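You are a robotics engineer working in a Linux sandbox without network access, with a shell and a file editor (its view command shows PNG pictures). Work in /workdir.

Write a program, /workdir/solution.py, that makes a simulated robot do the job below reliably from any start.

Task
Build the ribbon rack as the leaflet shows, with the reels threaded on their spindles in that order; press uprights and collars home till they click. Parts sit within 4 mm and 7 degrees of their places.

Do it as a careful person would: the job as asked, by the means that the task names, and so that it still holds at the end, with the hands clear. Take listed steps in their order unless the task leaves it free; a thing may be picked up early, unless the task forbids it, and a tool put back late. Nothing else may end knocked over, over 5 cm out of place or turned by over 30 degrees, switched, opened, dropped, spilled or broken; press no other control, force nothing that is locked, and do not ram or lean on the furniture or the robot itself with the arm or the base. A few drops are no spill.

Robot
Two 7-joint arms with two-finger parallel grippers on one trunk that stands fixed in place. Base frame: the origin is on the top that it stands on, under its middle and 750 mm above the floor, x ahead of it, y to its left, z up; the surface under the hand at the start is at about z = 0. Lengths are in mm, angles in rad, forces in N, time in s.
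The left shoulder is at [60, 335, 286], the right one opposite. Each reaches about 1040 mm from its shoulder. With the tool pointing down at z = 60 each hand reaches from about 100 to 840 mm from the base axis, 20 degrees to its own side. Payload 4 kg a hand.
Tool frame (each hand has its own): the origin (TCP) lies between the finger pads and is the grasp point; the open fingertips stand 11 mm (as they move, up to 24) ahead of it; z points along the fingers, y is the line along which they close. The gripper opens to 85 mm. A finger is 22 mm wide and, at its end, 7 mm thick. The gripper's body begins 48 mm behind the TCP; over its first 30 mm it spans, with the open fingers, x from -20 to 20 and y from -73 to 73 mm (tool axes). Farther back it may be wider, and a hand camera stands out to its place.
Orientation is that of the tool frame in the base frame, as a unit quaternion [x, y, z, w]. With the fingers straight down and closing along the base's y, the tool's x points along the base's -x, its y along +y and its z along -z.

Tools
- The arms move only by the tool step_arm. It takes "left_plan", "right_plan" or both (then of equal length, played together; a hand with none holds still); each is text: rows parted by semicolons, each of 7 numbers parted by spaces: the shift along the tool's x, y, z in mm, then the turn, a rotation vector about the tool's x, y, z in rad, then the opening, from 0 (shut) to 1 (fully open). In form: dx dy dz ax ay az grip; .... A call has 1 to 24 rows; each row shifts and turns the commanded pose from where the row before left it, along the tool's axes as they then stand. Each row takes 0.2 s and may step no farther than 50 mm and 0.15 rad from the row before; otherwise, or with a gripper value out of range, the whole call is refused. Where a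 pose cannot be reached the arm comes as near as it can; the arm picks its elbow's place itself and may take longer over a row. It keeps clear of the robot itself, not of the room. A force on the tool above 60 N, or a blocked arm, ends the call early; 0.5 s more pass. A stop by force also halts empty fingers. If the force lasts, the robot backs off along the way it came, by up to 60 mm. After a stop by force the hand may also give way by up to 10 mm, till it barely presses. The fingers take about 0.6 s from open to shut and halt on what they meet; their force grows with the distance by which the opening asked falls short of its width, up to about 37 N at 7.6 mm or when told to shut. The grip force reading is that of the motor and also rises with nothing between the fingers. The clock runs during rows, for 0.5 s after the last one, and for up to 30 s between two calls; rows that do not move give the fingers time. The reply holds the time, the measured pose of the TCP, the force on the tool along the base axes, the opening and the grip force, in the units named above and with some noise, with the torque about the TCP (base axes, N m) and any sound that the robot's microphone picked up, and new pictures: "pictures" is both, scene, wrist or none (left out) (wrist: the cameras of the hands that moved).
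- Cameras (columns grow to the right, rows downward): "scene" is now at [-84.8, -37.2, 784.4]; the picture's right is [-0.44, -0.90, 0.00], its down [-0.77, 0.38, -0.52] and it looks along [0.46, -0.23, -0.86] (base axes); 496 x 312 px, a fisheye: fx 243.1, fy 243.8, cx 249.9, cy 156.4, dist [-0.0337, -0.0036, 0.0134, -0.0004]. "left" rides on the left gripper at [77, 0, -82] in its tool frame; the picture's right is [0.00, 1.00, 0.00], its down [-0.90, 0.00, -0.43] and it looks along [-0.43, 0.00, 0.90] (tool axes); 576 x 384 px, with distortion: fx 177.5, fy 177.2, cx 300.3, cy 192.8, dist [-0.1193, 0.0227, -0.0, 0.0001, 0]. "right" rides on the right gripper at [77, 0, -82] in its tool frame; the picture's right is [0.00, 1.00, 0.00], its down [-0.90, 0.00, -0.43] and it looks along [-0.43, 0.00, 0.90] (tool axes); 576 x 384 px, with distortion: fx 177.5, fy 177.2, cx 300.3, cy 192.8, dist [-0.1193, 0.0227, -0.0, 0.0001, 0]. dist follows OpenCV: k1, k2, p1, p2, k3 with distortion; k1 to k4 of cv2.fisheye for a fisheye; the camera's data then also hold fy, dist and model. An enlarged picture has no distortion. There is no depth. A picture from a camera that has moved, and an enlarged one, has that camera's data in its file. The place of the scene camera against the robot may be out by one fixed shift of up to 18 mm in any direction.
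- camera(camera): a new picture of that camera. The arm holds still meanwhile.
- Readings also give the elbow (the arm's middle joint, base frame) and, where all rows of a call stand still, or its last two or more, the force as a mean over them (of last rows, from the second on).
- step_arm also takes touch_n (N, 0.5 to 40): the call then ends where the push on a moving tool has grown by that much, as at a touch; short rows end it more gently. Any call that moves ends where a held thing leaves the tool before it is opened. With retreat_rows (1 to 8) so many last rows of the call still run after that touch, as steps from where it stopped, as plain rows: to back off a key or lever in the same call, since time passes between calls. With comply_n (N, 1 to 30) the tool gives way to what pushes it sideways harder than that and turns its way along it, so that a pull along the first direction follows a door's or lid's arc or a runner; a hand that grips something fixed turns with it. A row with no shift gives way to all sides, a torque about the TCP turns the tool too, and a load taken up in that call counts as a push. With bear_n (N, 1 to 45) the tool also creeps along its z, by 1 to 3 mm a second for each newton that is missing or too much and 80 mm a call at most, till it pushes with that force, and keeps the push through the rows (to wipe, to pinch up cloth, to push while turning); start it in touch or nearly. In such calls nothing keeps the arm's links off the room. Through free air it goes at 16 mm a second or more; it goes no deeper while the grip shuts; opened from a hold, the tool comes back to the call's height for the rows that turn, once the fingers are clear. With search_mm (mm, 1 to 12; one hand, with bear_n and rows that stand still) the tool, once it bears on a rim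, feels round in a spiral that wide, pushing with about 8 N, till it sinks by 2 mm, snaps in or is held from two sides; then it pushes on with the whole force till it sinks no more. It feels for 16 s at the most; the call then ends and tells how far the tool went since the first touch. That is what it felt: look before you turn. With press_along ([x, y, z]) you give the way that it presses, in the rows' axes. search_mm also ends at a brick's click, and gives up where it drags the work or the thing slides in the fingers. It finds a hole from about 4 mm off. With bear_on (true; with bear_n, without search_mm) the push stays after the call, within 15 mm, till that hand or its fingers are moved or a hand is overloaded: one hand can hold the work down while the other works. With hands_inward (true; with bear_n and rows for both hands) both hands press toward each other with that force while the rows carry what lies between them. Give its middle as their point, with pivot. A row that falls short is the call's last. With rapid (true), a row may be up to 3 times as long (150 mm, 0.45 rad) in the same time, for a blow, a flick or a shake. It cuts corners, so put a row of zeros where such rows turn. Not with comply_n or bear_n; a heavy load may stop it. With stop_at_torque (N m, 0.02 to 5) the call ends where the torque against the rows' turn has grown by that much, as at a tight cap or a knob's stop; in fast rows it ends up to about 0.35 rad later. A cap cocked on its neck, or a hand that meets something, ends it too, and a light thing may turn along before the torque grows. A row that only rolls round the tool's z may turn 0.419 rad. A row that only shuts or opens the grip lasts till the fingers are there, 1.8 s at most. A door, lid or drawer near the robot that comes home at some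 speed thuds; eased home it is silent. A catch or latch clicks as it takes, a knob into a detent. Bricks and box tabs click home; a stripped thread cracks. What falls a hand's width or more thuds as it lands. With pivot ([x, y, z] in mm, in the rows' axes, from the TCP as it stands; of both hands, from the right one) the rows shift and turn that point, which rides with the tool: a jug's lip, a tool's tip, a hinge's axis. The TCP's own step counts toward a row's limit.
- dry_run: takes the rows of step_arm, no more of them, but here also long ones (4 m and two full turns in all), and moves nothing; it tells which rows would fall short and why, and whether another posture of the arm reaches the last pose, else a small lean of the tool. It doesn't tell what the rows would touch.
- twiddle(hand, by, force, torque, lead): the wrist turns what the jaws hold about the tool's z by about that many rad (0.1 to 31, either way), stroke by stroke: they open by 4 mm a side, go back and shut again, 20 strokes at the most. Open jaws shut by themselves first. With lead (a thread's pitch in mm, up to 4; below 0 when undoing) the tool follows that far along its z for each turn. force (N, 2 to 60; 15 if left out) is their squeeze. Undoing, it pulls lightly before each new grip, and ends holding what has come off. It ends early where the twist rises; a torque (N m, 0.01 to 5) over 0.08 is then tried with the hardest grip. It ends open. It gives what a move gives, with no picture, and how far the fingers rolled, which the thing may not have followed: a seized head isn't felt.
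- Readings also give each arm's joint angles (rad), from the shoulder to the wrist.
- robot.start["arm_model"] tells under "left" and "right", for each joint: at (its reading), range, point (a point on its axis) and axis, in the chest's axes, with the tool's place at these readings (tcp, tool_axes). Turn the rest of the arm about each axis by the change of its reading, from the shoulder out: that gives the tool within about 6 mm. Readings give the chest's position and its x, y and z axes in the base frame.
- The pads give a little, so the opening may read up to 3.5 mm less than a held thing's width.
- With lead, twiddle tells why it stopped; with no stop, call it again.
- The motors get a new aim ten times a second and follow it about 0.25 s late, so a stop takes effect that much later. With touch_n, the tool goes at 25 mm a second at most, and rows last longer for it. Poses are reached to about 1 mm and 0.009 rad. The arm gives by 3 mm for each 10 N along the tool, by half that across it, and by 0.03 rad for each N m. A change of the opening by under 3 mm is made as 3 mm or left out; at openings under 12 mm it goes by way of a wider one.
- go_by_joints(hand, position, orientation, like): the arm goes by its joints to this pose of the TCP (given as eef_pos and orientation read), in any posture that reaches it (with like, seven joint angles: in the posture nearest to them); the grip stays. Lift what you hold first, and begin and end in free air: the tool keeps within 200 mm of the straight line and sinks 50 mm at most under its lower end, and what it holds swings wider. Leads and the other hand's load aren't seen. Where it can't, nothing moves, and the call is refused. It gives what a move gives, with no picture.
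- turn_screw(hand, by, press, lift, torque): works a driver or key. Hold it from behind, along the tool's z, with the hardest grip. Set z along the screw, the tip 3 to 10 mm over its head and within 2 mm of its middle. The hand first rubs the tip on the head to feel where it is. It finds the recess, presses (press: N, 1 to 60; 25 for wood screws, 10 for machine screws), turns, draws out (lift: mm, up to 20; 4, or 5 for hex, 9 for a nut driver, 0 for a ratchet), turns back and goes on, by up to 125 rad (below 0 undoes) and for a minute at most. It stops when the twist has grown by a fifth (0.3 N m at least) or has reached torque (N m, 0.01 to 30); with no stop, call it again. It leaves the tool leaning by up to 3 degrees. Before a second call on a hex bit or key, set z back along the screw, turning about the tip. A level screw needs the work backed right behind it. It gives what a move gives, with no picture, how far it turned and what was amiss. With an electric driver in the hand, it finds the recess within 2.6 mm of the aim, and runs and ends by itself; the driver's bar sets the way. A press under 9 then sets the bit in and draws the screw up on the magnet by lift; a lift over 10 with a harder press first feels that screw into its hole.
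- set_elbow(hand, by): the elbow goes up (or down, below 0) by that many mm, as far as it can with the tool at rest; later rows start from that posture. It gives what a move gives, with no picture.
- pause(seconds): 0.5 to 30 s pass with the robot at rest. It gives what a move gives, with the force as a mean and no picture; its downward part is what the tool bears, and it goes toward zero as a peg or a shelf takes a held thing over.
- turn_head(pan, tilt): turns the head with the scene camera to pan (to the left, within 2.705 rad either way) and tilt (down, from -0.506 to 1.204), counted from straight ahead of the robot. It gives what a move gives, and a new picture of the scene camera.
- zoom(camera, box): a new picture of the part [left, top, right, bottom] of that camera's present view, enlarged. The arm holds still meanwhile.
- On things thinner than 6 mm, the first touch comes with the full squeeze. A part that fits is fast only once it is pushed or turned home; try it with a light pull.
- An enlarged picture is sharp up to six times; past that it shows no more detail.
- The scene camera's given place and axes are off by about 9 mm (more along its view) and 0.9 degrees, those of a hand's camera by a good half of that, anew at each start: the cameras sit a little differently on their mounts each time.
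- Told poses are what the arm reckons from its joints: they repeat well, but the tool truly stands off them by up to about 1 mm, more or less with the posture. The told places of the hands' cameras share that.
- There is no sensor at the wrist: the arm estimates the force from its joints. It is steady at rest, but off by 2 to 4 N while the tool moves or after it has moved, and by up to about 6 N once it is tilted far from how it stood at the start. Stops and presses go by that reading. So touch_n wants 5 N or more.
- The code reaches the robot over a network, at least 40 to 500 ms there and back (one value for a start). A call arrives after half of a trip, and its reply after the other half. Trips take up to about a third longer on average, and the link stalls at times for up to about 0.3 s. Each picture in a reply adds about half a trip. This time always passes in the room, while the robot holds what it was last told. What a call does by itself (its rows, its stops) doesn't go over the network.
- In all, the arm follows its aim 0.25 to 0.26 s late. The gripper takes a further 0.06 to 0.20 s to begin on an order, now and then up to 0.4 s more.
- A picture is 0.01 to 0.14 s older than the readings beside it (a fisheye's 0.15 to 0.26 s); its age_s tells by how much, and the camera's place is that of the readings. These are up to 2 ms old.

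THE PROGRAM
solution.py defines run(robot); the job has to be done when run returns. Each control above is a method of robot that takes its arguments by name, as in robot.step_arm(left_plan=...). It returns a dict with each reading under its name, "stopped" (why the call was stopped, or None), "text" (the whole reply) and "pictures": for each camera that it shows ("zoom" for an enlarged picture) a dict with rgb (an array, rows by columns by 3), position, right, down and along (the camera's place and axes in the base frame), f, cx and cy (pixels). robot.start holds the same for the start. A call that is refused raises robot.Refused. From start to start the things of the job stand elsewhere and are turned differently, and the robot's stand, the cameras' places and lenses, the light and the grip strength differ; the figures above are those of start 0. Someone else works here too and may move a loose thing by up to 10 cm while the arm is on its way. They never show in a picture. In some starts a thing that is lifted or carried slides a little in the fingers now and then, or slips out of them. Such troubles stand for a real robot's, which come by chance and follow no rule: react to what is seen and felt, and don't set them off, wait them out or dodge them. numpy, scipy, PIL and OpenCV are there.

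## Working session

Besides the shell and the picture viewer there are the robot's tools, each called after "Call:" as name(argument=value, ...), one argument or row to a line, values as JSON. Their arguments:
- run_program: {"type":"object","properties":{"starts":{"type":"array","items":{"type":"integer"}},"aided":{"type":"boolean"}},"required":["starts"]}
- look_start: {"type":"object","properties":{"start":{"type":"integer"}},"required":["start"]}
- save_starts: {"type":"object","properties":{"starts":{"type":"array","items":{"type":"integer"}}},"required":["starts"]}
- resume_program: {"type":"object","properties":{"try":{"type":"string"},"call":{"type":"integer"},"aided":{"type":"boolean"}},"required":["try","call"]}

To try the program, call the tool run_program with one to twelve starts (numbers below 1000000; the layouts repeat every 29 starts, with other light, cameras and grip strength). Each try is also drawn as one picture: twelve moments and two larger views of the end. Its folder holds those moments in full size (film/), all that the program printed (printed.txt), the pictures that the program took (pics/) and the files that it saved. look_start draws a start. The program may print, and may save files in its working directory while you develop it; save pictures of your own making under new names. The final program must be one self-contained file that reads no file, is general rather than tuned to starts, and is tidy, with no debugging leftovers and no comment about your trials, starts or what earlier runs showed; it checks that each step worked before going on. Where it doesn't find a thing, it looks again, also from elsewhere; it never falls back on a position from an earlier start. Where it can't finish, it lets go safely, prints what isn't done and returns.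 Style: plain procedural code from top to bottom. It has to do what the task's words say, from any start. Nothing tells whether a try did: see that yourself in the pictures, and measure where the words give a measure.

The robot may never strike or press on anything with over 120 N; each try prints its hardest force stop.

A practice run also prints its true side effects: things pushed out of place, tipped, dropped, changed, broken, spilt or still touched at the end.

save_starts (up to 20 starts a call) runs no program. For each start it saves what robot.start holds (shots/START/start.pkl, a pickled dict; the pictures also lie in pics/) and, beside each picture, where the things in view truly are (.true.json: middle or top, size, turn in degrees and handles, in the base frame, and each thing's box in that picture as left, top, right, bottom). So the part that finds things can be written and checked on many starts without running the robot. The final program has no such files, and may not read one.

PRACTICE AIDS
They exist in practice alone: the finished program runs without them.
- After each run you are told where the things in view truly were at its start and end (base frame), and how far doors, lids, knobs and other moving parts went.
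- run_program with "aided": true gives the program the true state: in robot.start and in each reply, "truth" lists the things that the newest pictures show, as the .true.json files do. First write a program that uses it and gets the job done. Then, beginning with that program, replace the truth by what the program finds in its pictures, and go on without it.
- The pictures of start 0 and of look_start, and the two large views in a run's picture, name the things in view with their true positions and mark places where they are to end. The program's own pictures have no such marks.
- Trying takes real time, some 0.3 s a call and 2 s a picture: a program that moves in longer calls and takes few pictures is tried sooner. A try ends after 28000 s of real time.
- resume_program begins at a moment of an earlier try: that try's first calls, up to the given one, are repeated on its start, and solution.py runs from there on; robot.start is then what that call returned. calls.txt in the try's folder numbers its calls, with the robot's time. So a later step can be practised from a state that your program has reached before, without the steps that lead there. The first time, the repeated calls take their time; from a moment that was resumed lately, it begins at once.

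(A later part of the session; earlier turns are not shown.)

```bash
cd /workdir && ls && wc -l src/*.py && cat src/a_shapes.py
```

```text
dev.py
dev0.py
ed.py
ex.py
fk.py
kin.py
lg.sh
lib0.py
m1.py
m2.py
meas.py
meas2.py
mk.py
mont.py
off.py
offc.py
pics
runs
sh.py
sh2.py
shots
showshots.py
sim.py
solution.py
src
start0
t1.py
t10.py
t11.py
t12.py
t13.py
t14.py
t15.py
t2.py
t3.py
t4.py
t5.py
t6.py
t7.py
t8.py
t9.py
tab.py
  370 src/a_shapes.py
  228 src/b_motion.py
  274 src/c_vision.py
   79 src/d_look.py
  116 src/da_survey.py
  124 src/db_search.py
  122 src/e_handle.py
  268 src/f_steps.py
  106 src/g_main.py
   83 src/z_dev.py
 1770 total
"""Builds the ribbon rack of the leaflet.

Every part has a model (convex pieces and edges). The hand cameras find the parts, the models are fitted
to the pictures, and grips and paths are chosen so that hand and arm keep clear of all that is known.
Lengths are in mm. Poses are 4 x 4 matrices in the base frame. Round parts have their axis along z.
"""
from functools import lru_cache
from itertools import product

import cv2
import numpy as np
from scipy.optimize import least_squares
from scipy.spatial import ConvexHull
from scipy.spatial.transform import Rotation

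# The leaflet. Rack axes: x to the right as seen from the brass rule, y to the back, z up.
UPPER_REELS = ('red', 'orange', 'yellow', 'green', 'blue')      # from the flange on, which lies to the left
LOWER_REELS = ('purple', 'pink', 'white', 'teal')
ROLLS = {'upper roll': UPPER_REELS, 'lower roll': LOWER_REELS}
COLOURS = {'red': (358, 0.63, 0.7), 'orange': (26, 0.72, 0.8), 'yellow': (48, 0.63, 0.88), 'green': (106, 0.39, 0.55),
           'blue': (220, 0.5, 0.62), 'purple': (283, 0.4, 0.6), 'pink': (350, 0.31, 0.88), 'white': (40, 0.06, 0.9),
           'teal': (173, 0.48, 0.56), 'collar': (35, 0.1, 0.3), 'spindle': (35, 0.42, 0.78), 'bar': (40, 0.68, 0.56)}
BASE_TOP, SLOT_X, SLOT_Y = 24.0, 65.8, 3.15
UPPER_NOTCH, LOWER_NOTCH, BAR_NOTCH = (51.0, 94.8), (-11.7, 44.8), (-58.5, 25.8)    # (y, z) of the axes
FLANGE_LOW, FLANGE_HIGH, SHOULDER, SPINDLE_TIP = 16.0, 21.0, 123.3, 149.0           # along the spindle

# The parts tray: two slots with the uprights, a stand with a hole for each spindle, and a cradle for the bar.
MAT_TOP, HOLDER_TOP, STAND_TOP = 8.0, 21.0, 25.0
HOLDER_SLOTS = ((-35.0, 57.0), (-95.0, 57.0))
STAND_HOLES = ((35.0, 60.0), (95.0, 60.0))
CRADLE = (0.0, -110.0, 24.0)

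UPRIGHT_OUTLINE = (
    (-75, 0), (-75, 34.3), (-71.8, 39.2), (-66.3, 39.2), (-63.2, 34.3), (-63.2, 21.8), (-53.8, 21.8),
    (-53.8, 34.3), (-50.3, 39.2), (-45.3, 39.2), (-24.6, 58), (-19.4, 58), (-16.3, 53), (-16.3, 40.8),
    (-7.1, 40.8), (-7.1, 53), (-3.7, 58), (1.3, 58), (38.2, 108), (43.1, 108), (46.3, 103), (46.3, 90.8),
    (55.6, 90.8), (55.6, 103), (58.9, 108), (63.9, 108), (75, 93.4), (75, 0), (53.1, 0), (53.1, -12),
    (-46.9, -12), (-46.9, 0))

WORK_AREA = np.array(((20.0, -680.0), (820.0, 680.0)))
SPARE_OPENING, RELEASE_OPENING, LIFT, HIGH = 12.0, 5.0, 30.0, 345.0
GOOD_FIT = 0.65     # the share of a part's edges that a picture has to bear out

X, Y, Z = np.eye(3)
STATE = {}      # the robot, its last reply and its arm model
HANDS = {}      # for each hand: commanded pose, opening, held part, camera correction
PARTS = {}      # for each part found: name, shape, pose, and the part that it sits in
LOST = {}       # the parts that have to be looked for


class Trouble(Exception):
    """A step did not work out."""


class NoWay(Trouble):
    """No grip gets a part to its place from where it lies."""


# ---------------------------------------------------------------- poses

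def turn(vector):
    return cv2.Rodrigues(np.array(vector, float))[0]


def turn_of(matrix):
    return Rotation.from_matrix(matrix).as_rotvec()


def pose(place=(0, 0, 0), axes=None):
    result = np.eye(4)
    result[:3, 3] = place
    if axes is not None:
        result[:3, :3] = axes
    return result


def spun(axis, degrees):
    return pose(axes=turn(np.radians(degrees) * np.asarray(axis)))


def inverse(frame):
    return pose(-frame[:3, 3] @ frame[:3, :3], frame[:3, :3].T)


def placed(frame, points):
    return np.asarray(points, float) @ frame[:3, :3].T + frame[:3, 3]


def shifted(frame, by):
    return pose(by) @ frame


def unit(vector):
    return vector / (np.linalg.norm(vector, axis=-1, keepdims=True) + 1e-12)


def angle_between(a, b):
    return np.degrees(np.arccos(np.clip(unit(a) @ unit(b), -1, 1)))


def pointed(frame, axis):
    """The frame, turned the shortest way till its z lies along axis."""
    about = np.cross(frame[:3, 2], unit(axis))
    angle = np.arctan2(np.linalg.norm(about), frame[:3, 2] @ unit(axis))
    return pose(frame[:3, 3], turn(angle * unit(about + 1e-9 * frame[:3, 0])) @ frame[:3, :3])


def gap(a, b):
    """Distance and angle (degrees) between two poses."""
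    return np.linalg.norm(a[:3, 3] - b[:3, 3]), np.degrees(np.linalg.norm(turn_of(a[:3, :3].T @ b[:3, :3])))


def yaw_of(frame):
    return np.degrees(np.arctan2(frame[1, 0], frame[0, 0]))


def downward(yaw, pitch=0, roll=0):
    """Fingers down; at yaw 0 the camera is on the robot's side, and pitch swings the fingers towards it."""
    return spun(Z, yaw) @ spun(Y, 180 + pitch) @ spun(X, roll)


# ---------------------------------------------------------------- shapes

def block(x0, x1, y0, y1, z0, z1):
    return np.array([(x, y, z) for x in (x0, x1) for y in (y0, y1) for z in (z0, z1)], float)


def slab(outline, half):
    return np.array([(x, y, z) for x in (-half, half) for y, z in outline], float)


def ring(radius, z, count, middle=(0, 0)):
    """Edge samples of a circle: rows of place and direction."""
    t = np.arange(count) * 2 * np.pi / count
    return np.c_[middle[0] + radius * np.cos(t), middle[1] + radius * np.sin(t), z + 0 * t, -np.sin(t), np.cos(t), 0 * t]


def drum(radius, z0, z1):
    return np.vstack([ring(radius, z, 16)[:, :3] for z in (z0, z1)])


def line(a, b, spacing=5.0, margin=1.5):
    """Edge samples of a straight edge."""
    a, b = np.array(a, float), np.array(b, float)
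    length = np.linalg.norm(b - a)
    count = max(1, round((length - 2 * margin) / spacing))
    along = margin + (np.arange(count) + 0.5) * (length - 2 * margin) / count
    return np.c_[a + along[:, None] * unit(b - a), np.tile(unit(b - a), (count, 1))]


def rectangle(x0, x1, y0, y1, z, spacing=5.0, margin=1.5):
    corners = ((x0, y0, z), (x1, y0, z), (x1, y1, z), (x0, y1, z))
    return np.vstack([line(corners[i - 1], corners[i], spacing, margin) for i in range(4)])


def skin_of(corners, spacing):
    """Points spread over the surface of a convex piece."""
    points = []
    for a, b, c in corners[ConvexHull(corners).simplices]:
        n = int(max(np.linalg.norm(b - a), np.linalg.norm(c - a), np.linalg.norm(c - b)) / spacing * 1.5) + 1
        points += [a + (b - a) * i / n + (c - a) * j / n for i in range(n + 1) for j in range(n + 1 - i)]
    points = np.vstack([corners, points])
    return points[np.unique(np.round(points / spacing), axis=0, return_index=True)[1]]


def make_shape(pieces, edges=(), rods=(), spacing=5.0):
    """A shape: convex pieces as planes, points on its skin, sharp edges, and rods (radius, z0, z1) with outlines."""
    faces = [np.unique(np.round(ConvexHull(piece).equations, 5), axis=0) for piece in pieces]
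    most = max(len(f) for f in faces)
    corners = np.vstack(pieces)
    return {'planes': np.array([np.vstack([f, np.repeat(f[:1], most - len(f), 0)]) for f in faces]),
            'skin': np.vstack([skin_of(piece, spacing) for piece in pieces]) if spacing else corners,
            'edges': np.vstack([np.zeros((0, 6)), *edges]), 'rods': rods, 'pieces': pieces,
            'low': corners.min(0), 'high': corners.max(0)}


def turned_shape(rods, rings):
    return make_shape([drum(*rod) for rod in rods], [ring(*r) for r in rings], rods)


def reel_width(colour):
    return 20.0 if colour in UPPER_REELS else 25.0


def reel_seat(colour):
    """Where a reel belongs along its spindle."""
    reels = UPPER_REELS if colour in UPPER_REELS else LOWER_REELS
    return pose((0, 0, FLANGE_HIGH + (reels.index(colour) + 0.5) * reel_width(colour)))


def upright_seats():
    return [pose((x, 0, BASE_TOP)) for x in (-SLOT_X, SLOT_X)]


def stand_seats():
    return [pose((*hole, STAND_TOP - FLANGE_LOW)) for hole in STAND_HOLES]


def notch_seat(notch, middle):
    """Where a rod belongs in the rack: its axis points to the right, and this far along it is the rack's middle."""
    return pose((-middle, notch[0], BASE_TOP + notch[1])) @ spun(Y, 90)


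@lru_cache(maxsize=None)
def shape_of(kind):
    if kind == 'base':
        slots = [rectangle(x - 6.6, x + 6.6, SLOT_Y - 50.5, SLOT_Y + 50.5, BASE_TOP, 4) for x in (-SLOT_X, SLOT_X)]
        rule = line((-80, -76.8, BASE_TOP + 0.3), (80, -76.8, BASE_TOP + 0.3), 6)
        return make_shape([block(-92, 92, -88.2, 88.2, 0, BASE_TOP)],
                          [rectangle(-91.9, 91.9, -88.2, 88.2, BASE_TOP, 6, 8), *slots, rule], spacing=0)
    if kind == 'upright':
        o = UPRIGHT_OUTLINE
        pieces = [o[0:5] + ((-63.2, 0),), ((-63.2, 0), o[5], o[6], (-53.8, 0)),
                  ((-53.8, 0), *o[7:10], (-45.3, 0)), ((-45.3, 0), *o[9:13], (-16.3, 0)),
                  ((-16.3, 0), o[13], o[14], (-7.1, 0)), ((-7.1, 0), *o[15:18], (1.3, 0)),
                  ((1.3, 0), *o[17:21], (46.3, 0)), ((46.3, 0), o[21], o[22], (55.6, 0)),
                  ((55.6, 0), *o[23:28]), o[28:]]
        edges = [line((x, *o[i - 1]), (x, *o[i]), 5, 1) for x in (-6, 6) for i in range(len(o))]
        edges += [line((-6, *corner), (6, *corner), 2.5, 1) for corner in o[:28]]
        return make_shape([slab(piece, 6) for piece in pieces], edges, spacing=6)
    if kind == 'tray':
        cradles = [piece for x in (-50, 50) for piece in (block(x - 5, x + 5, -125, -95, 0, 20),
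                                                          block(x - 5, x + 5, -120, -114.5, 0, 29),
                                                          block(x - 5, x + 5, -105.5, -100, 0, 29))]
        return make_shape([block(-125, 125, -140, 140, 0, MAT_TOP), block(15, 115, 40, 80, 0, STAND_TOP),
                           block(-117, -13, -5, 125, 0, HOLDER_TOP), *cradles],
                          [rectangle(-125, 125, -140, 140, MAT_TOP, 10), rectangle(15, 115, 40, 80, STAND_TOP, 4),
                           *[ring(4.3, STAND_TOP, 14, hole) for hole in STAND_HOLES]], spacing=0)
    if kind == 'mat':
        return make_shape([block(-125, 125, -125, 125, 0, MAT_TOP)], [rectangle(-125, 125, -125, 125, MAT_TOP, 8)], spacing=0)
    if kind == 'leaflet':
        sides = [line((x, 0, 2), (x, 148, 262), 10) for x in (-211, 211)]
        return make_shape([slab(((-1, 0), (148, 262), (156, 262), (186, 0)), 211)],
                          [line((-211, 0, 2), (211, 0, 2), 10), *sides], spacing=0)
    if kind == 'spindle':
        return turned_shape(((4, 0, FLANGE_LOW), (16, FLANGE_LOW, FLANGE_HIGH), (5, FLANGE_HIGH, SHOULDER),
                             (4, SHOULDER, SPINDLE_TIP)),
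                            ((3.5, 0, 14), (15.4, FLANGE_LOW, 32), (15.4, FLANGE_HIGH, 32),
                             (4, SPINDLE_TIP - 0.7, 18), (3.3, SPINDLE_TIP, 14)))
    if kind == 'bar':
        return turned_shape(((7.6, -84, -75), (4, -75, 75), (7.6, 75, 84)),
                            [(7.3, z, 20) for z in (-84, -75, 75, 84)])
    if kind == 'collar':
        return turned_shape(((15.85, -5, 5),), [(r, z, n) for z in (-5, 5) for r, n in ((15.8, 36), (4.9, 16))])
    if kind == 'rack':
        return joined_shape([('base', pose())] + [('upright', seat) for seat in upright_seats()])
    if kind in ROLLS:
        return joined_shape([('spindle', pose()), ('collar', pose((0, 0, SHOULDER + 5))),
                             *[(colour, reel_seat(colour)) for colour in ROLLS[kind]]])
    half = reel_width(kind) / 2
    return make_shape([drum(27.2, -half, half)], [ring(r, z, n) for z in (-half, half) for r, n in ((27, 48), (11, 24), (5.9, 16))])


def joined_shape(members):
    """One shape out of several (kind, pose), none of them turned."""
    shapes = [(shape_of(kind), frame) for kind, frame in members]
    return make_shape([placed(frame, piece) for shape, frame in shapes for piece in shape['pieces']],
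                      [shape['edges'] + np.r_[frame[:3, 3], 0, 0, 0] for shape, frame in shapes],
                      [(r, z0 + frame[2, 3], z1 + frame[2, 3]) for shape, frame in shapes for r, z0, z1 in shape['rods']],
                      spacing=6)


def fingertip(opening):
    """How far the fingertips stand ahead of the TCP."""
    return np.sqrt(57.5 ** 2 - (opening / 2 - 5.7) ** 2) - 33.5


@lru_cache(maxsize=None)
def hand_shape(opening):
    tip, half = fingertip(opening), opening / 2
    swing = np.arcsin(37 / 57.5) - np.arcsin((half - 5.7) / 57.5) - 0.12
    crank_y, crank_z = 30.6 + 31.7 * np.cos(swing), 31.7 * np.sin(swing) - 89
    pieces = []
    for side in ((1, 1, 1), (1, -1, 1)):
        pieces += [block(-11, 11, half, half + 7.5, tip - 38, tip) * side,
                   slab(((half + 7, tip - 6), (half + 12, tip - 6), (half + 14.5, tip - 13), (half + 14.5, tip - 40),
                         (half + 7, tip - 40)), 10) * side,
                   slab(((half + 1, tip - 38), (half + 14.5, tip - 38), (half + 29, tip - 45), (half + 33, tip - 51),
                         (crank_y + 7, crank_z), (crank_y + 2, crank_z - 7), (30, -98), (7, -86)), 19.5) * side]
    camera = np.array([(x, y, z) for y in (-14, 14) for x, z in ((64, -91), (85, -81), (99, -110), (76, -121))], float)
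    pieces += [block(-20, 20, -24, 24, -98, -48), drum(38, -200, -96), camera, block(30, 72, -8, 8, -130, -105),
               block(30, 79, -47, 47, -182, -129), block(-55, -30, -14, 14, -127, -81)]
    return make_shape(pieces, spacing=6)


def new_part(name, kind, frame, on=None):
    return {'name': name, 'kind': kind, 'shape': shape_of(kind), 'pose': frame, 'on': on}


def add_part(name, kind, frame, on=None):
    PARTS[name] = new_part(name, kind, frame, on)
    return PARTS[name]


def lose(part):
    LOST[part['name']] = PARTS.pop(part['name'], part)
    part.pop('hand', None)
    part['on'] = None


def find(part, frame, on):
    PARTS[part['name']] = LOST.pop(part['name'])
    part.update(pose=frame, on=on)


def move_part(part, frame):
    """Gives the part a new pose, and takes along what sits in it."""
    for other in PARTS.values():
        if other['on'] is part:
            move_part(other, frame @ inverse(part['pose']) @ other['pose'])
    part['pose'] = frame


def middle_of(shape):
    return (shape['low'] + shape['high']) / 2


def is_small(part):
    return part['kind'] not in ('base', 'rack', 'tray', 'mat', 'leaflet')


def is_disc(part):
    return part['kind'] in ('collar', *UPPER_REELS, *LOWER_REELS)


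def centre_of(part):
    return placed(part['pose'], middle_of(part['shape']))


def grip_width(part):
    return {'upright': 12.0, 'spindle': 10.0, 'bar': 8.0, 'collar': 31.5}.get(part['kind'], 54.0)


def distances_to(part, points, reach=5.0):
    """The distance from each point to the part, as far as reach; below zero inside it."""
    shape, planes = part['shape'], part['shape']['planes']
    local = placed(inverse(part['pose']), points)
    close = ((local > shape['low'] - reach) & (local < shape['high'] + reach)).all(1)
    distances = np.full(len(local), float(reach))
    distances[close] = (planes[..., :3] @ local[close].T + planes[..., 3:]).max(1).min(0)
    return distances


def distance_to(part, points, reach=25.0):
    return distances_to(part, points, reach).min(initial=reach)


def ground_under(points):
    """The height of the top that lies under each point: table, mat, tray or base."""
    heights = np.zeros(len(points))
    for part in PARTS.values():
        if not is_small(part):
            local = placed(inverse(part['pose']), points)[:, :2]
            for piece in part['shape']['pieces']:
                over = ((local > piece.min(0)[:2]) & (local < piece.max(0)[:2])).all(1)
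                heights[over] = np.maximum(heights[over], piece[:, 2].max())
    return heights


def hidden_by(shape, frame, points, eye, grow):
    """Which of the points the shape, grown by so much, hides from the eye."""
    planes, local = shape['planes'], inverse(frame)
    near = planes[..., :3] @ placed(local, points).T + planes[..., 3:] - grow
    far = planes[..., :3] @ placed(local, eye)[:, None] + planes[..., 3:] - grow
    cross = near / np.where(np.abs(near - far) < 1e-9, 1e-9, near - far)
    enter = np.where(near > 0, np.where(far > 0, 2, cross), 0).max(1)
    leave = np.where((far > 0) & (near <= 0), cross, 1).min(1)
    return (enter < leave).any(0)
```

```bash
cd /workdir && cat src/b_motion.py
```

```text
# ---------------------------------------------------------------- the arms

def reading(hand, what):
    return np.array(STATE['reply'][f'{hand}_{what}'], float)


def tool_pose(hand):
    return pose(reading(hand, 'eef_pos'), Rotation.from_quat(reading(hand, 'orientation')).as_matrix())


def other_hand(hand):
    return 'left' if hand == 'right' else 'right'


def arm_at(hand, joints):
    """Tool pose, Jacobian and the joints' places for these joint angles."""
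    model = STATE['arms'][hand]
    axes, shift, points, lines = np.eye(3), STATE['chest'], np.empty((7, 3)), np.empty((7, 3))
    for i, angle in enumerate(joints - model['at']):
        points[i], lines[i] = axes @ model['point'][i] + shift, axes @ model['axis'][i]
        axes = axes @ turn(model['axis'][i] * angle)
        shift = points[i] - axes @ model['point'][i]
    tool = pose(axes @ model['tcp'] + shift, axes @ model['tool_axes'].T)
    return tool, np.vstack([np.cross(lines, tool[:3, 3] - points).T, 300 * lines.T]), points


def follow(hand, joints, path):
    """The joint angles at the end of the path, taking least steps as the arm does; None where it would fall short."""
    low, high = STATE['arms'][hand]['range'].T
    spare = np.array([0.1, 0.1, 0.1, 0.2, 0.1, 0.05, 0.08])
    low, high = np.minimum(low + spare, joints - 0.01), np.maximum(high - spare, joints + 0.01)
    for goal in path:
        for _ in range(8):
            tool, jacobian, points = arm_at(hand, joints)
            error = np.r_[goal[:3, 3] - tool[:3, 3], 300 * cv2.Rodrigues(goal[:3, :3] @ tool[:3, :3].T)[0].ravel()]
            if np.linalg.norm(error) < 3:
                break
            step = jacobian.T @ np.linalg.solve(jacobian @ jacobian.T + 4 * np.eye(6), error)
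            joints = joints + step * min(1, 0.2 / np.abs(step).max())
        else:
            return None
        if (joints < low).any() or (joints > high).any() or not links_clear(hand, points):
            return None
    return joints


def links_clear(hand, points):
    """Whether upper arm, forearm and wrist keep off the table, the tall things and the trunk."""
    t = np.linspace(0, 1, 8)[:, None]
    links = np.vstack([points[a] + t * (points[b] - points[a]) for a, b in ((2, 3), (3, 5), (5, 6))])
    if links[:, 2].min() < 110 or np.hypot(links[:, 0] + 40, links[:, 1]).min() < 170:
        return False
    low = links[links[:, 2] < 340]
    return not len(low) or all(distance_to(part, low, 70) > 58 for part in PARTS.values()
                               if part['shape']['high'][2] > 100 and 'hand' not in part)


def between(start, goal, step=20.0, degrees=6.0, round_turns=0):
    """Poses from start (left out) to goal on a straight line; round_turns adds whole turns about the tool's z."""
    swung = pointed(start, goal[:3, 2])
    swing = turn_of(swung[:3, :3] @ start[:3, :3].T)
    roll = np.radians(yaw_of(inverse(swung) @ goal)) + 2 * np.pi * round_turns
    way = goal[:3, 3] - start[:3, 3]
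    count = int(max(np.linalg.norm(way) / step, np.degrees(np.hypot(roll, np.linalg.norm(swing))) / degrees)) + 1
    return [pose(start[:3, 3] + way * t, turn(swing * t) @ start[:3, :3] @ turn(roll * t * Z))
            for t in np.arange(1, count + 1) / count]


def clearance(path, opening, load=None, ignore=(), enough=25.0):
    """Least distance of the hand, and of a load (shape, pose in the tool), to the table and the parts on a path.

    Fingertips have to come close to what they pick from, so room above the table and the mats counts fourfold.
    """
    skin = hand_shape(round(opening))['skin']
    if load is not None:
        skin = np.vstack([skin, placed(load[1], load[0]['skin'])])
    path = np.array(path)
    points = (skin @ path[:, :3, :3].transpose(0, 2, 1) + path[:, None, :3, 3]).reshape(-1, 3)
    least = min(enough, 4 * points[:, 2].min())
    for part in PARTS.values():
        if least > 0 and part['name'] not in ignore and 'hand' not in part:
            corners = outline_of(part)
            close = points[points[:, 2] < corners[:, 2].max() + least]
            close = close[((close[:, :2] > corners[:, :2].min(0) - least) & (close[:, :2] < corners[:, :2].max(0) + least)).all(1)]
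            least = min(least, distance_to(part, close, least) * (4 if part['kind'] in ('mat', 'tray') else 1))
    return least


def load_of(hand):
    part = HANDS[hand]['held']
    return None if part is None else (part['shape'], part['in_hand'])


def grips(hand, part):
    return abs(reading(hand, 'gripper_width') + 1.5 - grip_width(part)) < 4.5


def take_reply(reply):
    STATE['reply'] = reply
    for hand, state in HANDS.items():
        if state['held'] is not None:
            state['held']['pose'] = tool_pose(hand) @ state['held']['in_hand']
    if any(line.startswith('heard') and ('snap' in line or 'click' in line) for line in reply['text'].splitlines()):
        STATE['clicks'] += 1
    return reply['stopped']


def play(hand, path, **options):
    """Runs the poses as rows. Returns why it was stopped, or None."""
    state = HANDS[hand]
    size = -(-len(path) // -(-len(path) // 24))
    for first in range(0, len(path), size):
        start, rows = state['aim'], []
        for frame in path[first:first + size]:
            step = move_between(state['aim'], frame).reshape(2, 3) @ state['axes']
            rows.append(' '.join(f'{v:.5f}' for v in (*step.ravel(), state['grip'])))
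            state['aim'], state['axes'] = frame, state['axes'] @ turn(step[1])
        stopped = take_reply(STATE['robot'].step_arm(**{f'{hand}_plan': ';'.join(rows)}, **options))
        if stopped and 'touch_n' in options:
            way = unit(state['aim'][:3, 3] - start[:3, 3])
            state['aim'] = shifted(state['aim'], way * (way @ (reading(hand, 'eef_pos') - state['aim'][:3, 3])))
        elif stopped or 'out of reach' in STATE['reply']['text']:
            state['aim'], state['axes'], stopped = tool_pose(hand), tool_pose(hand)[:3, :3], stopped or 'out of reach'
        part = state['held']
        if part is not None and state['grip'] == 0 and not grips(hand, part):
            state['held'] = None
            lose(part)
            raise Trouble(f"the {part['name']} slipped out")
        if stopped:
            return stopped
    return None


def wait(hand, rows=1):
    play(hand, [HANDS[hand]['aim']] * rows)


def set_opening(hand, opening):
    HANDS[hand]['grip'] = min(1.0, opening / 85)
    wait(hand, 3)
    return float(reading(hand, 'gripper_width'))


def go_straight(hand, goal, step=20.0):
    stopped = play(hand, between(HANDS[hand]['aim'], goal, step))
    if stopped:
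        raise Trouble(f'the {hand} hand was stopped: {stopped}')


def rise(hand, by):
    """Goes straight up, as far as it can."""
    if by > 1:
        play(hand, between(HANDS[hand]['aim'], shifted(HANDS[hand]['aim'], by * Z)))


def go_exactly(hand, goal):
    """Goes straight to the goal, and makes up for what the arm falls short by."""
    go_straight(hand, goal)
    if gap(tool_pose(hand), goal)[0] > 0.7:
        HANDS[hand]['aim'] = tool_pose(hand)
        go_straight(hand, goal)


def feel_to(hand, goal, force=6.0, step=3.0):
    """Goes straight to the goal, or till the tool touches. Returns how much of the way is left."""
    way = unit(goal[:3, 3] - HANDS[hand]['aim'][:3, 3])
    step = max(step, min(10.0, gap(HANDS[hand]['aim'], goal)[0] / 23))
    play(hand, between(HANDS[hand]['aim'], goal, step), touch_n=force)
    return way @ (goal[:3, 3] - reading(hand, 'eef_pos'))


def route(hand, joints, start, goal, opening, load):
    """A low free path up, across and down from start to goal, and the joint angles there; or None."""
    at_ends = clearance([start, goal], opening, load)
    lowest = max(start[2, 3], goal[2, 3])
    for round_turns in (0, 1, -1):
        if len(between(start, goal, 1e3, 10, round_turns)) > 38:
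            continue
        for height in [None, *np.arange(lowest, max(lowest, 380) + 1, 25)]:
            first, second = (frame if height is None else shifted(frame, (height - frame[2, 3]) * Z) for frame in (start, goal))
            across = between(first, second, 28, 7.5, round_turns)
            needed = min(16, at_ends - 0.5) if len(across) < 4 else 16
            if all(clearance(across[i::4], opening, load) > needed for i in range(min(4, len(across)))):
                path = [*between(start, first), *across, *between(second, goal)]
                path = [frame for before, frame in zip([start] + path, path) if max(gap(before, frame)) > 1e-3] or [goal]
                arrival = follow(hand, joints, path)
                if arrival is not None and clearance(path, opening, load) > min(5, at_ends - 1):
                    return path, arrival
                if arrival is None and (height is not None and height > lowest + 60):
                    break
    return None


def opening_now(hand):
    state = HANDS[hand]
    return float(reading(hand, 'gripper_width')) if state['held'] is not None else 85 * state['grip']


def travel(hand, goal):
    """Goes to the goal through free air. Returns False, without moving, where there is no way."""
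    state = HANDS[hand]
    found = route(hand, reading(hand, 'joint angles'), state['aim'], goal, opening_now(hand), load_of(hand))
    if found is None:
        return False
    stopped = play(hand, found[0])
    if stopped:
        raise Trouble(f'the {hand} hand was stopped: {stopped}')
    if gap(tool_pose(hand), goal)[0] > 1.2 or gap(tool_pose(hand), goal)[1] > 0.5:
        state['aim'] = tool_pose(hand)
        go_straight(hand, goal)
    return True


def park(hand):
    """Takes the hand aside, and gives the arm its usual posture again: elbow up and a little out."""
    state, side = HANDS[hand], 1 if hand == 'left' else -1
    goal = shifted(downward(side * 90), (440, side * 560, HIGH))
    if gap(state['aim'], goal)[0] < 5 or state['held'] is not None:
        return
    if not travel(hand, goal) and not travel(hand, pointed(pose(goal[:3, 3], state['aim'][:3, :3]), -Z)):
        rise(hand, HIGH - state['aim'][2, 3])
    stopped = take_reply(STATE['robot'].go_by_joints(
        hand=hand, position=goal[:3, 3].tolist(), orientation=Rotation.from_matrix(goal[:3, :3]).as_quat().tolist(),
        like=[-1.15, 0.5, -0.85, 1.4, 0.38, 1.48, 1.75]))
    state['aim'] = tool_pose(hand) if stopped else goal
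    state['axes'] = state['aim'][:3, :3]
    if stopped:
        raise Trouble(f'the {hand} arm was stopped: {stopped}')
```

```bash
cd /workdir && cat src/c_vision.py src/d_look.py
```

```text
# ---------------------------------------------------------------- pictures and model fitting

def camera_of(picture):
    axes = Rotation.from_matrix(np.array([picture['right'], picture['down'], picture['along']]).T).as_matrix()
    return pose(picture['position'], axes)


def eye_pose(view):
    return view['told'] @ HANDS[view['hand']]['correction']


def pixels(view, points):
    local = placed(inverse(eye_pose(view)), points)
    return local[..., :2] / np.maximum(local[..., 2:], 1) * view['f'] + view['centre']


def snap(hand, points, margin=12.0):
    """An enlarged picture of these points from where the hand stands."""
    state = HANDS[hand]
    lens = state['lens']
    local = placed(inverse(tool_pose(hand) @ state['mount'] @ state['correction']), np.reshape(points, (-1, 3)))
    depth = np.maximum(local[:, 2:], 20)
    rays = np.clip(np.vstack([(local[:, :2] - margin) / depth, (local[:, :2] + margin) / depth]), (-1.7, -1.2), (1.7, 1.2))
    low, high = rays.min(0), rays.max(0)
    corners = np.array([low, high, (low[0], high[1]), (high[0], low[1])])
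    r2 = (corners ** 2).sum(1, keepdims=True)
    spots = corners * (1 + lens['dist'][0] * r2 + lens['dist'][1] * r2 ** 2) * lens['f'] + (lens['cx'], lens['cy'])
    size = np.array(lens['rgb'].shape[1::-1])
    first = np.clip(spots.min(0), 0, size - 40)
    last = np.clip(spots.max(0), first + 40, size)
    picture = STATE['robot'].zoom(camera=hand, box=[int(v) for v in (*first, *np.ceil(last))])['pictures']['zoom']
    return view_of(hand, picture, tool_pose(hand), float(reading(hand, 'gripper_width')))


def view_of(hand, picture, tool, opening):
    rgb = np.asarray(picture['rgb'], np.float32)
    return {'hand': hand, 'rgb': cv2.GaussianBlur(rgb, (0, 0), 0.8), 'told': camera_of(picture), 'f': picture['f'],
            'centre': np.array([picture['cx'], picture['cy']]), 'tool': tool, 'opening': round(float(opening))}


def outline_of(part):
    """Corners of the box round a part."""
    return placed(part['pose'], block(*np.c_[part['shape']['low'], part['shape']['high']].ravel()))


def sample(image, spots):
    flat = spots.reshape(-1, 2).astype(np.float32)
    rows = -(-len(flat) // 1024)
    grid = np.resize(flat, (rows, 1024, 2))
    values = cv2.remap(image, grid, None, cv2.INTER_LINEAR, borderMode=cv2.BORDER_REPLICATE)
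    return values.reshape(rows * 1024, -1)[:len(flat)].reshape(*spots.shape[:-1], -1)


def in_sight(view, points, but=None):
    """Which points lie in the picture and are hidden neither by the hand nor by a known part."""
    eye, spots = eye_pose(view)[:3, 3], pixels(view, points)
    seen = ((spots > 4) & (spots < np.array(view['rgb'].shape[1::-1]) - 5)).all(1)
    blockers = [(fingers_shape(view['opening']), view['tool'], 1.5)]
    blockers += [(part['shape'], part['pose'], -0.3) for part in PARTS.values() if part['name'] != but]
    for shape, frame, grow in blockers:
        if seen.any():
            seen[seen] = ~hidden_by(shape, frame, points[seen], eye, grow)
    return seen


@lru_cache(maxsize=None)
def fingers_shape(opening):
    return make_shape(hand_shape(opening)['pieces'][:8], spacing=0)


def edges_from(eye, shape, frame):
    """Edge samples of the shape, in its own axes, that face the eye."""
    local = placed(inverse(frame), eye)
    edges = [shape['edges']]
    for radius, z0, z1 in shape['rods']:
        if np.hypot(*local[:2]) > 1.5 * radius:
            half = np.arccos(radius / np.hypot(*local[:2]))
            for bearing in np.arctan2(local[1], local[0]) + np.array([-half, half]):
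                x, y = radius * np.cos(bearing), radius * np.sin(bearing)
                edges.append(line((x, y, z0), (x, y, z1), 3.0))
    edges = np.vstack(edges)
    across = np.linalg.norm(np.cross(unit(local - edges[:, :3]), edges[:, 3:]), axis=1) > 0.25
    return edges[across & ~hidden_by(shape, frame, placed(frame, edges[:, :3]), eye, -0.7)]


def edges_in(view, part, frame):
    """Edge samples of the part, in its own axes, that the view would show with the part at this pose."""
    edges = edges_from(eye_pose(view)[:3, 3], part['shape'], frame)
    return edges[in_sight(view, placed(frame, edges[:, :3]), part['name'])]


def edge_offsets(view, points, directions, reach):
    """For each edge sample: its pixel, its normal, how far along that the picture has an edge, and how clear that is."""
    spots = pixels(view, points)
    along = unit(pixels(view, points + 0.1 * directions) - spots)
    normal = along[:, ::-1] * (-1, 1)
    steps = np.arange(-reach - 1.5, reach + 1.6, 0.5)
    probes = (spots[:, None, None] + steps[:, None, None] * normal[:, None, None]
              + np.arange(-2, 3)[:, None] * along[:, None, None])
    profile = sample(view['rgb'], probes).mean(2)
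    slope = np.linalg.norm(profile[:, 2:] - profile[:, :-2], axis=2) * 11 / np.sqrt(profile.mean((1, 2))[:, None] + 8)
    before, here, after, steps = slope[:, :-2], slope[:, 1:-1], slope[:, 2:], steps[2:-2]
    merit = np.where((here >= before) & (here > after), np.sqrt(here) * np.exp(-(steps / reach) ** 2), 0)
    best = np.arange(len(points)), merit.argmax(1)
    offset = steps[best[1]] + 0.25 * (before[best] - after[best]) / (before[best] - 2 * here[best] + after[best] - 1e-9)
    clear = np.where(merit[best] > 0, np.clip((here[best] - 2) / 8, 0, 1), 0)
    return spots, normal, np.where(clear > 0, offset, 0), clear


def edge_terms(view, part, frame, edges, reach):
    """For each edge sample: its offset (px), weight, slope against a small move of the part, and clearness."""
    eye = eye_pose(view)
    points = placed(frame, edges[:, :3])
    local = placed(inverse(eye), points)
    reach = float(np.clip(reach * view['f'] / np.median(local[:, 2]), 2.0, 24.0))
    _, normal, offset, clear = edge_offsets(view, points, edges[:, 3:] @ frame[:3, :3].T, reach)
    slope = view['f'] / local[:, 2:] * np.c_[normal, -(normal * local[:, :2]).sum(1) / local[:, 2]] @ eye[:3, :3].T
    weight = clear / (1 + (offset / (0.35 * reach)) ** 2) ** 2
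    return offset, weight, np.c_[slope, np.cross(points - frame[:3, 3], slope)], clear


def nudged(frame, move):
    return pose(frame[:3, 3] + move[:3], turn(move[3:]) @ frame[:3, :3])


def move_between(start, end):
    return np.r_[end[:3, 3] - start[:3, 3], turn_of(end[:3, :3] @ start[:3, :3].T)]


def freedom(shift, degrees, axes=np.eye(3), pivot=(0, 0, 0)):
    """How firmly a fit holds to its first guess: the spread along and about these axes, at a pivot off the origin."""
    spread = np.r_[np.broadcast_to(shift, 3), np.radians(np.broadcast_to(degrees, 3))]
    lever = np.eye(6)
    lever[:3, 3:] = np.cross(np.eye(3), pivot).T
    scaled = np.kron(np.eye(2), axes.T) @ lever / spread[:, None]
    return scaled.T @ scaled


def fit(part, views, firm, reach=4.0, guess=None):
    """Fits the part's edges to the views. Returns its pose and the share of its edges that the pictures bear out."""
    guess = part['pose'] if guess is None else guess
    frame, shown, slack = guess, [], 1.1 if part['kind'] in ROLLS else 0.5
    for i, now in enumerate(np.r_[np.geomspace(reach, slack + 0.1, 7), slack + 0.1]):
        if i % 3 == 0:
            shown = [(view, edges_in(view, part, frame)) for view in views]
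            shown = [(view, edges) for view, edges in shown if len(edges) > 7]
        normal = firm.copy()
        pull = -firm @ move_between(guess, frame)
        agreed = []
        for view, edges in shown:
            offset, weight, slope, clear = edge_terms(view, part, frame, edges, now)
            weight = weight * 0.5 * min(1.0, 0.8 / now)
            normal += slope.T @ (slope * weight[:, None])
            pull += slope.T @ (offset * weight)
            allowed = np.maximum(1.2, slack * np.linalg.norm(slope[:, :3], axis=1))
            agreed.append(np.minimum(1, 2 * clear) / (1 + np.abs(offset / allowed) ** 4))
        if not agreed:
            return guess, 0.0
        frame = nudged(frame, np.linalg.solve(normal, pull))
    return frame, float(np.concatenate(agreed).mean())


def edge_field(image, blur):
    """For each pixel the doubled direction of its colour edge, up to 1 long, smeared over blur pixels."""
    soft = np.sqrt(image + 8) * 22
    dx, dy = cv2.Sobel(soft, cv2.CV_32F, 1, 0) / 8, cv2.Sobel(soft, cv2.CV_32F, 0, 1) / 8
    xx, yy, xy = (dx * dx).sum(2), (dy * dy).sum(2), (dx * dy).sum(2)
    field = np.dstack([xx - yy, 2 * xy]) / (xx + yy + 40)[..., None]
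    return cv2.GaussianBlur(field, (0, 0), blur)


def across_doubled(along):
    """What the edge field holds on edges that run along these directions."""
    return np.stack([along[..., 1] ** 2 - along[..., 0] ** 2, -2 * along[..., 0] * along[..., 1]], -1)


def best_guesses(part, views, guesses, blur=1.5, count=3, apart=4.0):
    """Of many poses close to the part's, the few whose edges agree best with the views."""
    guesses = np.reshape(guesses, (-1, 4, 4))
    score = np.zeros(len(guesses))
    for view in views:
        edges = edges_in(view, part, part['pose'])
        if len(edges) < 8:
            continue
        edges = edges[::-(-len(edges) // 150)]
        scale = view['f'] / np.linalg.norm(placed(part['pose'], edges[:, :3].mean(0)) - eye_pose(view)[:3, 3])
        field = edge_field(view['rgb'], max(1.0, blur * scale))
        points = edges[:, :3] @ guesses[:, :3, :3].transpose(0, 2, 1) + guesses[:, None, :3, 3]
        spots = pixels(view, points)
        along = unit(pixels(view, points + 0.1 * edges[:, 3:] @ guesses[:, :3, :3].transpose(0, 2, 1)) - spots)
        score += (sample(field, spots) * across_doubled(along)).sum(2).mean(1)
    marks = part['shape']['low'], part['shape']['high']
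    chosen = []
    for i in np.argsort(-score)[:400]:
        if all(np.abs(placed(guesses[i], marks) - placed(other, marks)).max() > apart for other in chosen):
            chosen.append(guesses[i])
            if len(chosen) == count:
                break
    return chosen


def best_fit(part, views, firm, guesses, reach=3.0):
    return max((fit(part, views, firm, reach, guess) for guess in guesses), key=lambda found: found[1])


def near(frame, reach=8.0, step=2.0, yaws=(0,), heights=(0,)):
    """The pose, shifted and turned about the vertical in small steps."""
    steps = np.arange(-reach, reach + 0.1, step)
    turned = [nudged(frame, np.radians([0, 0, 0, 0, 0, yaw])) for yaw in yaws]
    return [shifted(each, (x, y, z)) for each in turned for x in steps for y in steps for z in heights]


def line_of_sight(view, part):
    """The step towards the camera that raises the part by 1 mm."""
    ray = eye_pose(view)[:3, 3] - placed(part['pose'], middle_of(part['shape']))
    return ray / ray[2]


def look_alikes(part, ray):
    """Poses of a loose part that differ in height, slant or end for end, and look much the same along the ray."""
    middle, leans = pose(middle_of(part['shape'])), np.linspace(-0.6, 0.6, 11)
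    frame = part['pose'] @ middle
    if abs(frame[2, 2]) < 0.7:
        flips = (pose(), spun(X, 180)) if part['kind'] in ('spindle', *ROLLS) else (pose(),)
        turned = [pointed(each, each[:3, 2] + lean * ray) @ flip for each in near(frame, 0, 1, range(-6, 7, 3))
                  for lean in np.linspace(-0.18, 0.18, 7) for flip in flips]
        leaned = [each @ pose((0, 0, z)) for each in turned for z in range(-36, 37, 3)]
    else:
        top = pose(part['shape']['high'] * Z)
        leaned = [pointed(frame @ top, (x, y, 1)) @ inverse(pivot) for x in leans for y in leans for pivot in (top, pose())]
    slides = np.array([pose(up * ray) for up in range(-8, 25, 4)])
    return (slides[:, None] @ np.array(leaned) @ inverse(middle)).reshape(-1, 4, 4)


def above_ground(part, frames):
    """At which of these poses the part's core lies clear of the table and of the large things."""
    shape = part['shape']
    core = middle_of(shape) + np.linspace(-0.4, 0.4, 9)[:, None] * (shape['high'] - shape['low']) * Z
    points = (core @ frames[:, :3, :3].transpose(0, 2, 1) + frames[:, None, :3, 3]).reshape(-1, 3)
    clear = points[:, 2] > -1
    for other in PARTS.values():
        if other['kind'] in ('tray', 'mat', 'base', 'rack'):
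            clear &= distances_to(other, points) > -1
    return clear.reshape(len(frames), -1).all(1)


def fit_loose(part, views, ray):
    """Fits a part whose height and slant are hardly known. Returns its pose and the share borne out."""
    guesses, fits = look_alikes(part, ray), [(part['pose'], 0.0)]
    for rough in best_guesses(part, views, guesses[above_ground(part, guesses)], 1.5, 8, 4):
        for guess in best_guesses(part, views, near(rough, 3, 1.5, (-1, 0, 1), (-3, 0, 3)), 0.8, 1):
            fits.append(fit(part, views, freedom(6, 6), 3.0, guess))
    return max(fits, key=lambda found: found[1] * above_ground(part, found[0][None])[0])


def fit_camera(hand, part, views):
    """Fits the camera's true place on the hand, and the pose of a part on the table. Returns whether the views agree."""
    guess, sightings = part['pose'], []
    for view in views:
        guesses = best_guesses(part, [view], near(guess, 18, 2, (-1.5, 0, 1.5), (-12, -8, -4, 0, 4, 8, 12)), count=6, apart=3)
        frame, share = best_fit(part, [view], freedom(20, 3), guesses)
        if share > 0.8:
            sightings.append((view['told'], inverse(eye_pose(view)) @ frame))
    if len(sightings) < 4:
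        return False

    def misfit(move):
        frame, correction = nudged(guess, move[:6]), nudged(np.eye(4), move[6:])
        errors = [move_between(frame, told @ correction @ seen) / np.repeat((0.4, 0.005), 3) for told, seen in sightings]
        return np.concatenate(errors + [move / (30, 30, 0.1, 1e-4, 1e-4, 1, 4, 4, 4, 0.006, 0.006, 0.006)])

    best = least_squares(misfit, np.zeros(12), loss='soft_l1', x_scale='jac')
    part['pose'], HANDS[hand]['correction'] = nudged(guess, best.x[:6]), nudged(np.eye(4), best.x[6:])
    return np.sqrt(np.mean(best.fun ** 2)) < 2
# ---------------------------------------------------------------- looking

def lookout(point, distance, yaw, slant=0.0, pitch=0.0):
    """The tool's pose at which the camera sees the point at this distance, slant degrees towards the fingers."""
    frame, slant = downward(yaw, pitch), np.radians(slant)
    return shifted(frame, point - placed(frame, (77 - distance * np.sin(slant), 0, distance * np.cos(slant) - 82)))


def snap_part(hand, part, margin=14.0):
    """An enlarged picture of as much of the part as the hand's camera can see from where it stands."""
    state = HANDS[hand]
    wide = dict(view_of(hand, state['lens'], tool_pose(hand), reading(hand, 'gripper_width')), told=tool_pose(hand) @ state['mount'])
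    edges = edges_in(wide, part, part['pose'])
    return snap(hand, placed(part['pose'], edges[:, :3]) if len(edges) > 20 else outline_of(part), margin)


def calibrate(hand):
    """Looks at the base from all round to learn how the camera truly sits on the hand."""
    base, side = PARTS['base'], 1 if hand == 'left' else -1
    middle, views = placed(base['pose'], (0, 0, BASE_TOP)), []
    for yaw, distance, slant in ((0, 330, 8), (0, 215, 8), (90, 235, 8), (180, 215, 8), (180, 330, 8), (250, 280, 8),
                                 (135, 290, 0), (45, 290, 0), (90, 350, 0), (215, 350, 0)):
        goal = lookout(middle, distance, side * yaw, slant)
        if clearance([goal], 85) > 18 and travel(hand, goal):
            views.append(snap(hand, outline_of(base), 14))
            if len(views) >= 6 and fit_camera(hand, base, views):
                return
    if not fit_camera(hand, base, views):
        raise Trouble(f'the {hand} camera does not see the base well')


def refit(part, views, reach=8.0):
    """Fits a resting part anew, close to where it is thought to be. Returns its pose and the share borne out."""
    kind, frame = part['kind'], part['pose']
    if not is_small(part):
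        firm = freedom((20, 20, 0.5), (0.15, 0.15, 10))
        guesses = near(frame, reach, 2 + reach / 60, np.arange(-reach / 4, reach / 4 + 1, 2))
    elif kind == 'upright' and part['on'] is not None:
        firm, guesses = freedom((10, 10, 1), (0.01, 0.01, 5)), near(frame, reach, yaws=(-2, 0, 2))
    elif part['on'] is PARTS['tray'] and kind != 'bar':
        firm, leans = freedom((0.2, 0.2, 0.01), 2), np.linspace(-0.05, 0.05, 11)
        guesses = [pointed(frame, (x, y, 1)) for x in leans for y in leans]
    else:
        firm, guesses = freedom((10, 10, 3), (4, 4, 5)), near(frame, reach, yaws=(-2, 0, 2), heights=(-4, 0, 4))
    frame, share = best_fit(part, views, firm, [frame] + best_guesses(part, views, guesses))
    if part['shape']['rods'] and kind != 'collar' and abs(frame[2, 2]) < 0.7:
        frame, share = best_fit(part, views, firm, [frame @ pose((0, 0, z)) for z in (0, -9, -6, -3, 3, 6, 9)], 2.0)
    if is_disc(part) and part['on'] is None and abs(frame[2, 2]) > 0.97:
        radius, _, half = part['shape']['high']
        levels = ground_under(frame[:3, 3] + np.vstack([(0, 0, 0), ring(radius - 2, 0, 12)[:, :3]]))
        flat, flat_share = fit(part, views, freedom((10, 10, 0.3), 0.2), 3.0, pose((*frame[:2, 3], levels[0] + half)))
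        if levels[0] == levels.max() and flat_share > share - 0.1:
            return flat, flat_share
    return frame, share


def check_part(part, views):
    """Whether the views show the part about where it is thought to be; if so, its pose is put right."""
    frame, share = refit(part, views)
    if share > GOOD_FIT:
        move_part(part, frame)
    return share > GOOD_FIT


def check_held(hand):
    """Measures how the part lies in the fingers, in which it may have slid or swung. Returns whether that worked."""
    part, tool = HANDS[hand]['held'], tool_pose(hand)
    view = snap_part(hand, part, 10)
    pad = tool @ pose((0, 0, fingertip(grip_width(part)) - 10))
    across = unit(np.cross(Y, part['in_hand'][:3, 2]))
    square = {'upright': 0.01, 'spindle': 0.6, 'bar': 0.6}.get(part['kind'], 4)
    cocks = [spun(across, angle) for angle in (range(-9, 10, 3) if square > 1 else [0])]
    slips = np.array([pad @ pose((x, 0, z)) @ spun(Y, angle) for x in range(-10, 11, 2) for z in range(-6, 17, 2)
                      for angle in range(-24, 25, 3)])[:, None] @ np.array(cocks) @ inverse(pad) @ part['pose']
    firm = freedom((4, 0.7, 4), (square, 5, square), tool[:3, :3], pad[:3, 3] - part['pose'][:3, 3])
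    frame, share = best_fit(part, [view], firm, [part['pose']] + best_guesses(part, [view], slips, 1.0, 5, 3), 2.0)
    if share > GOOD_FIT - 0.1:
        part['pose'], part['in_hand'] = frame, inverse(tool) @ frame
    return share > GOOD_FIT - 0.1
```

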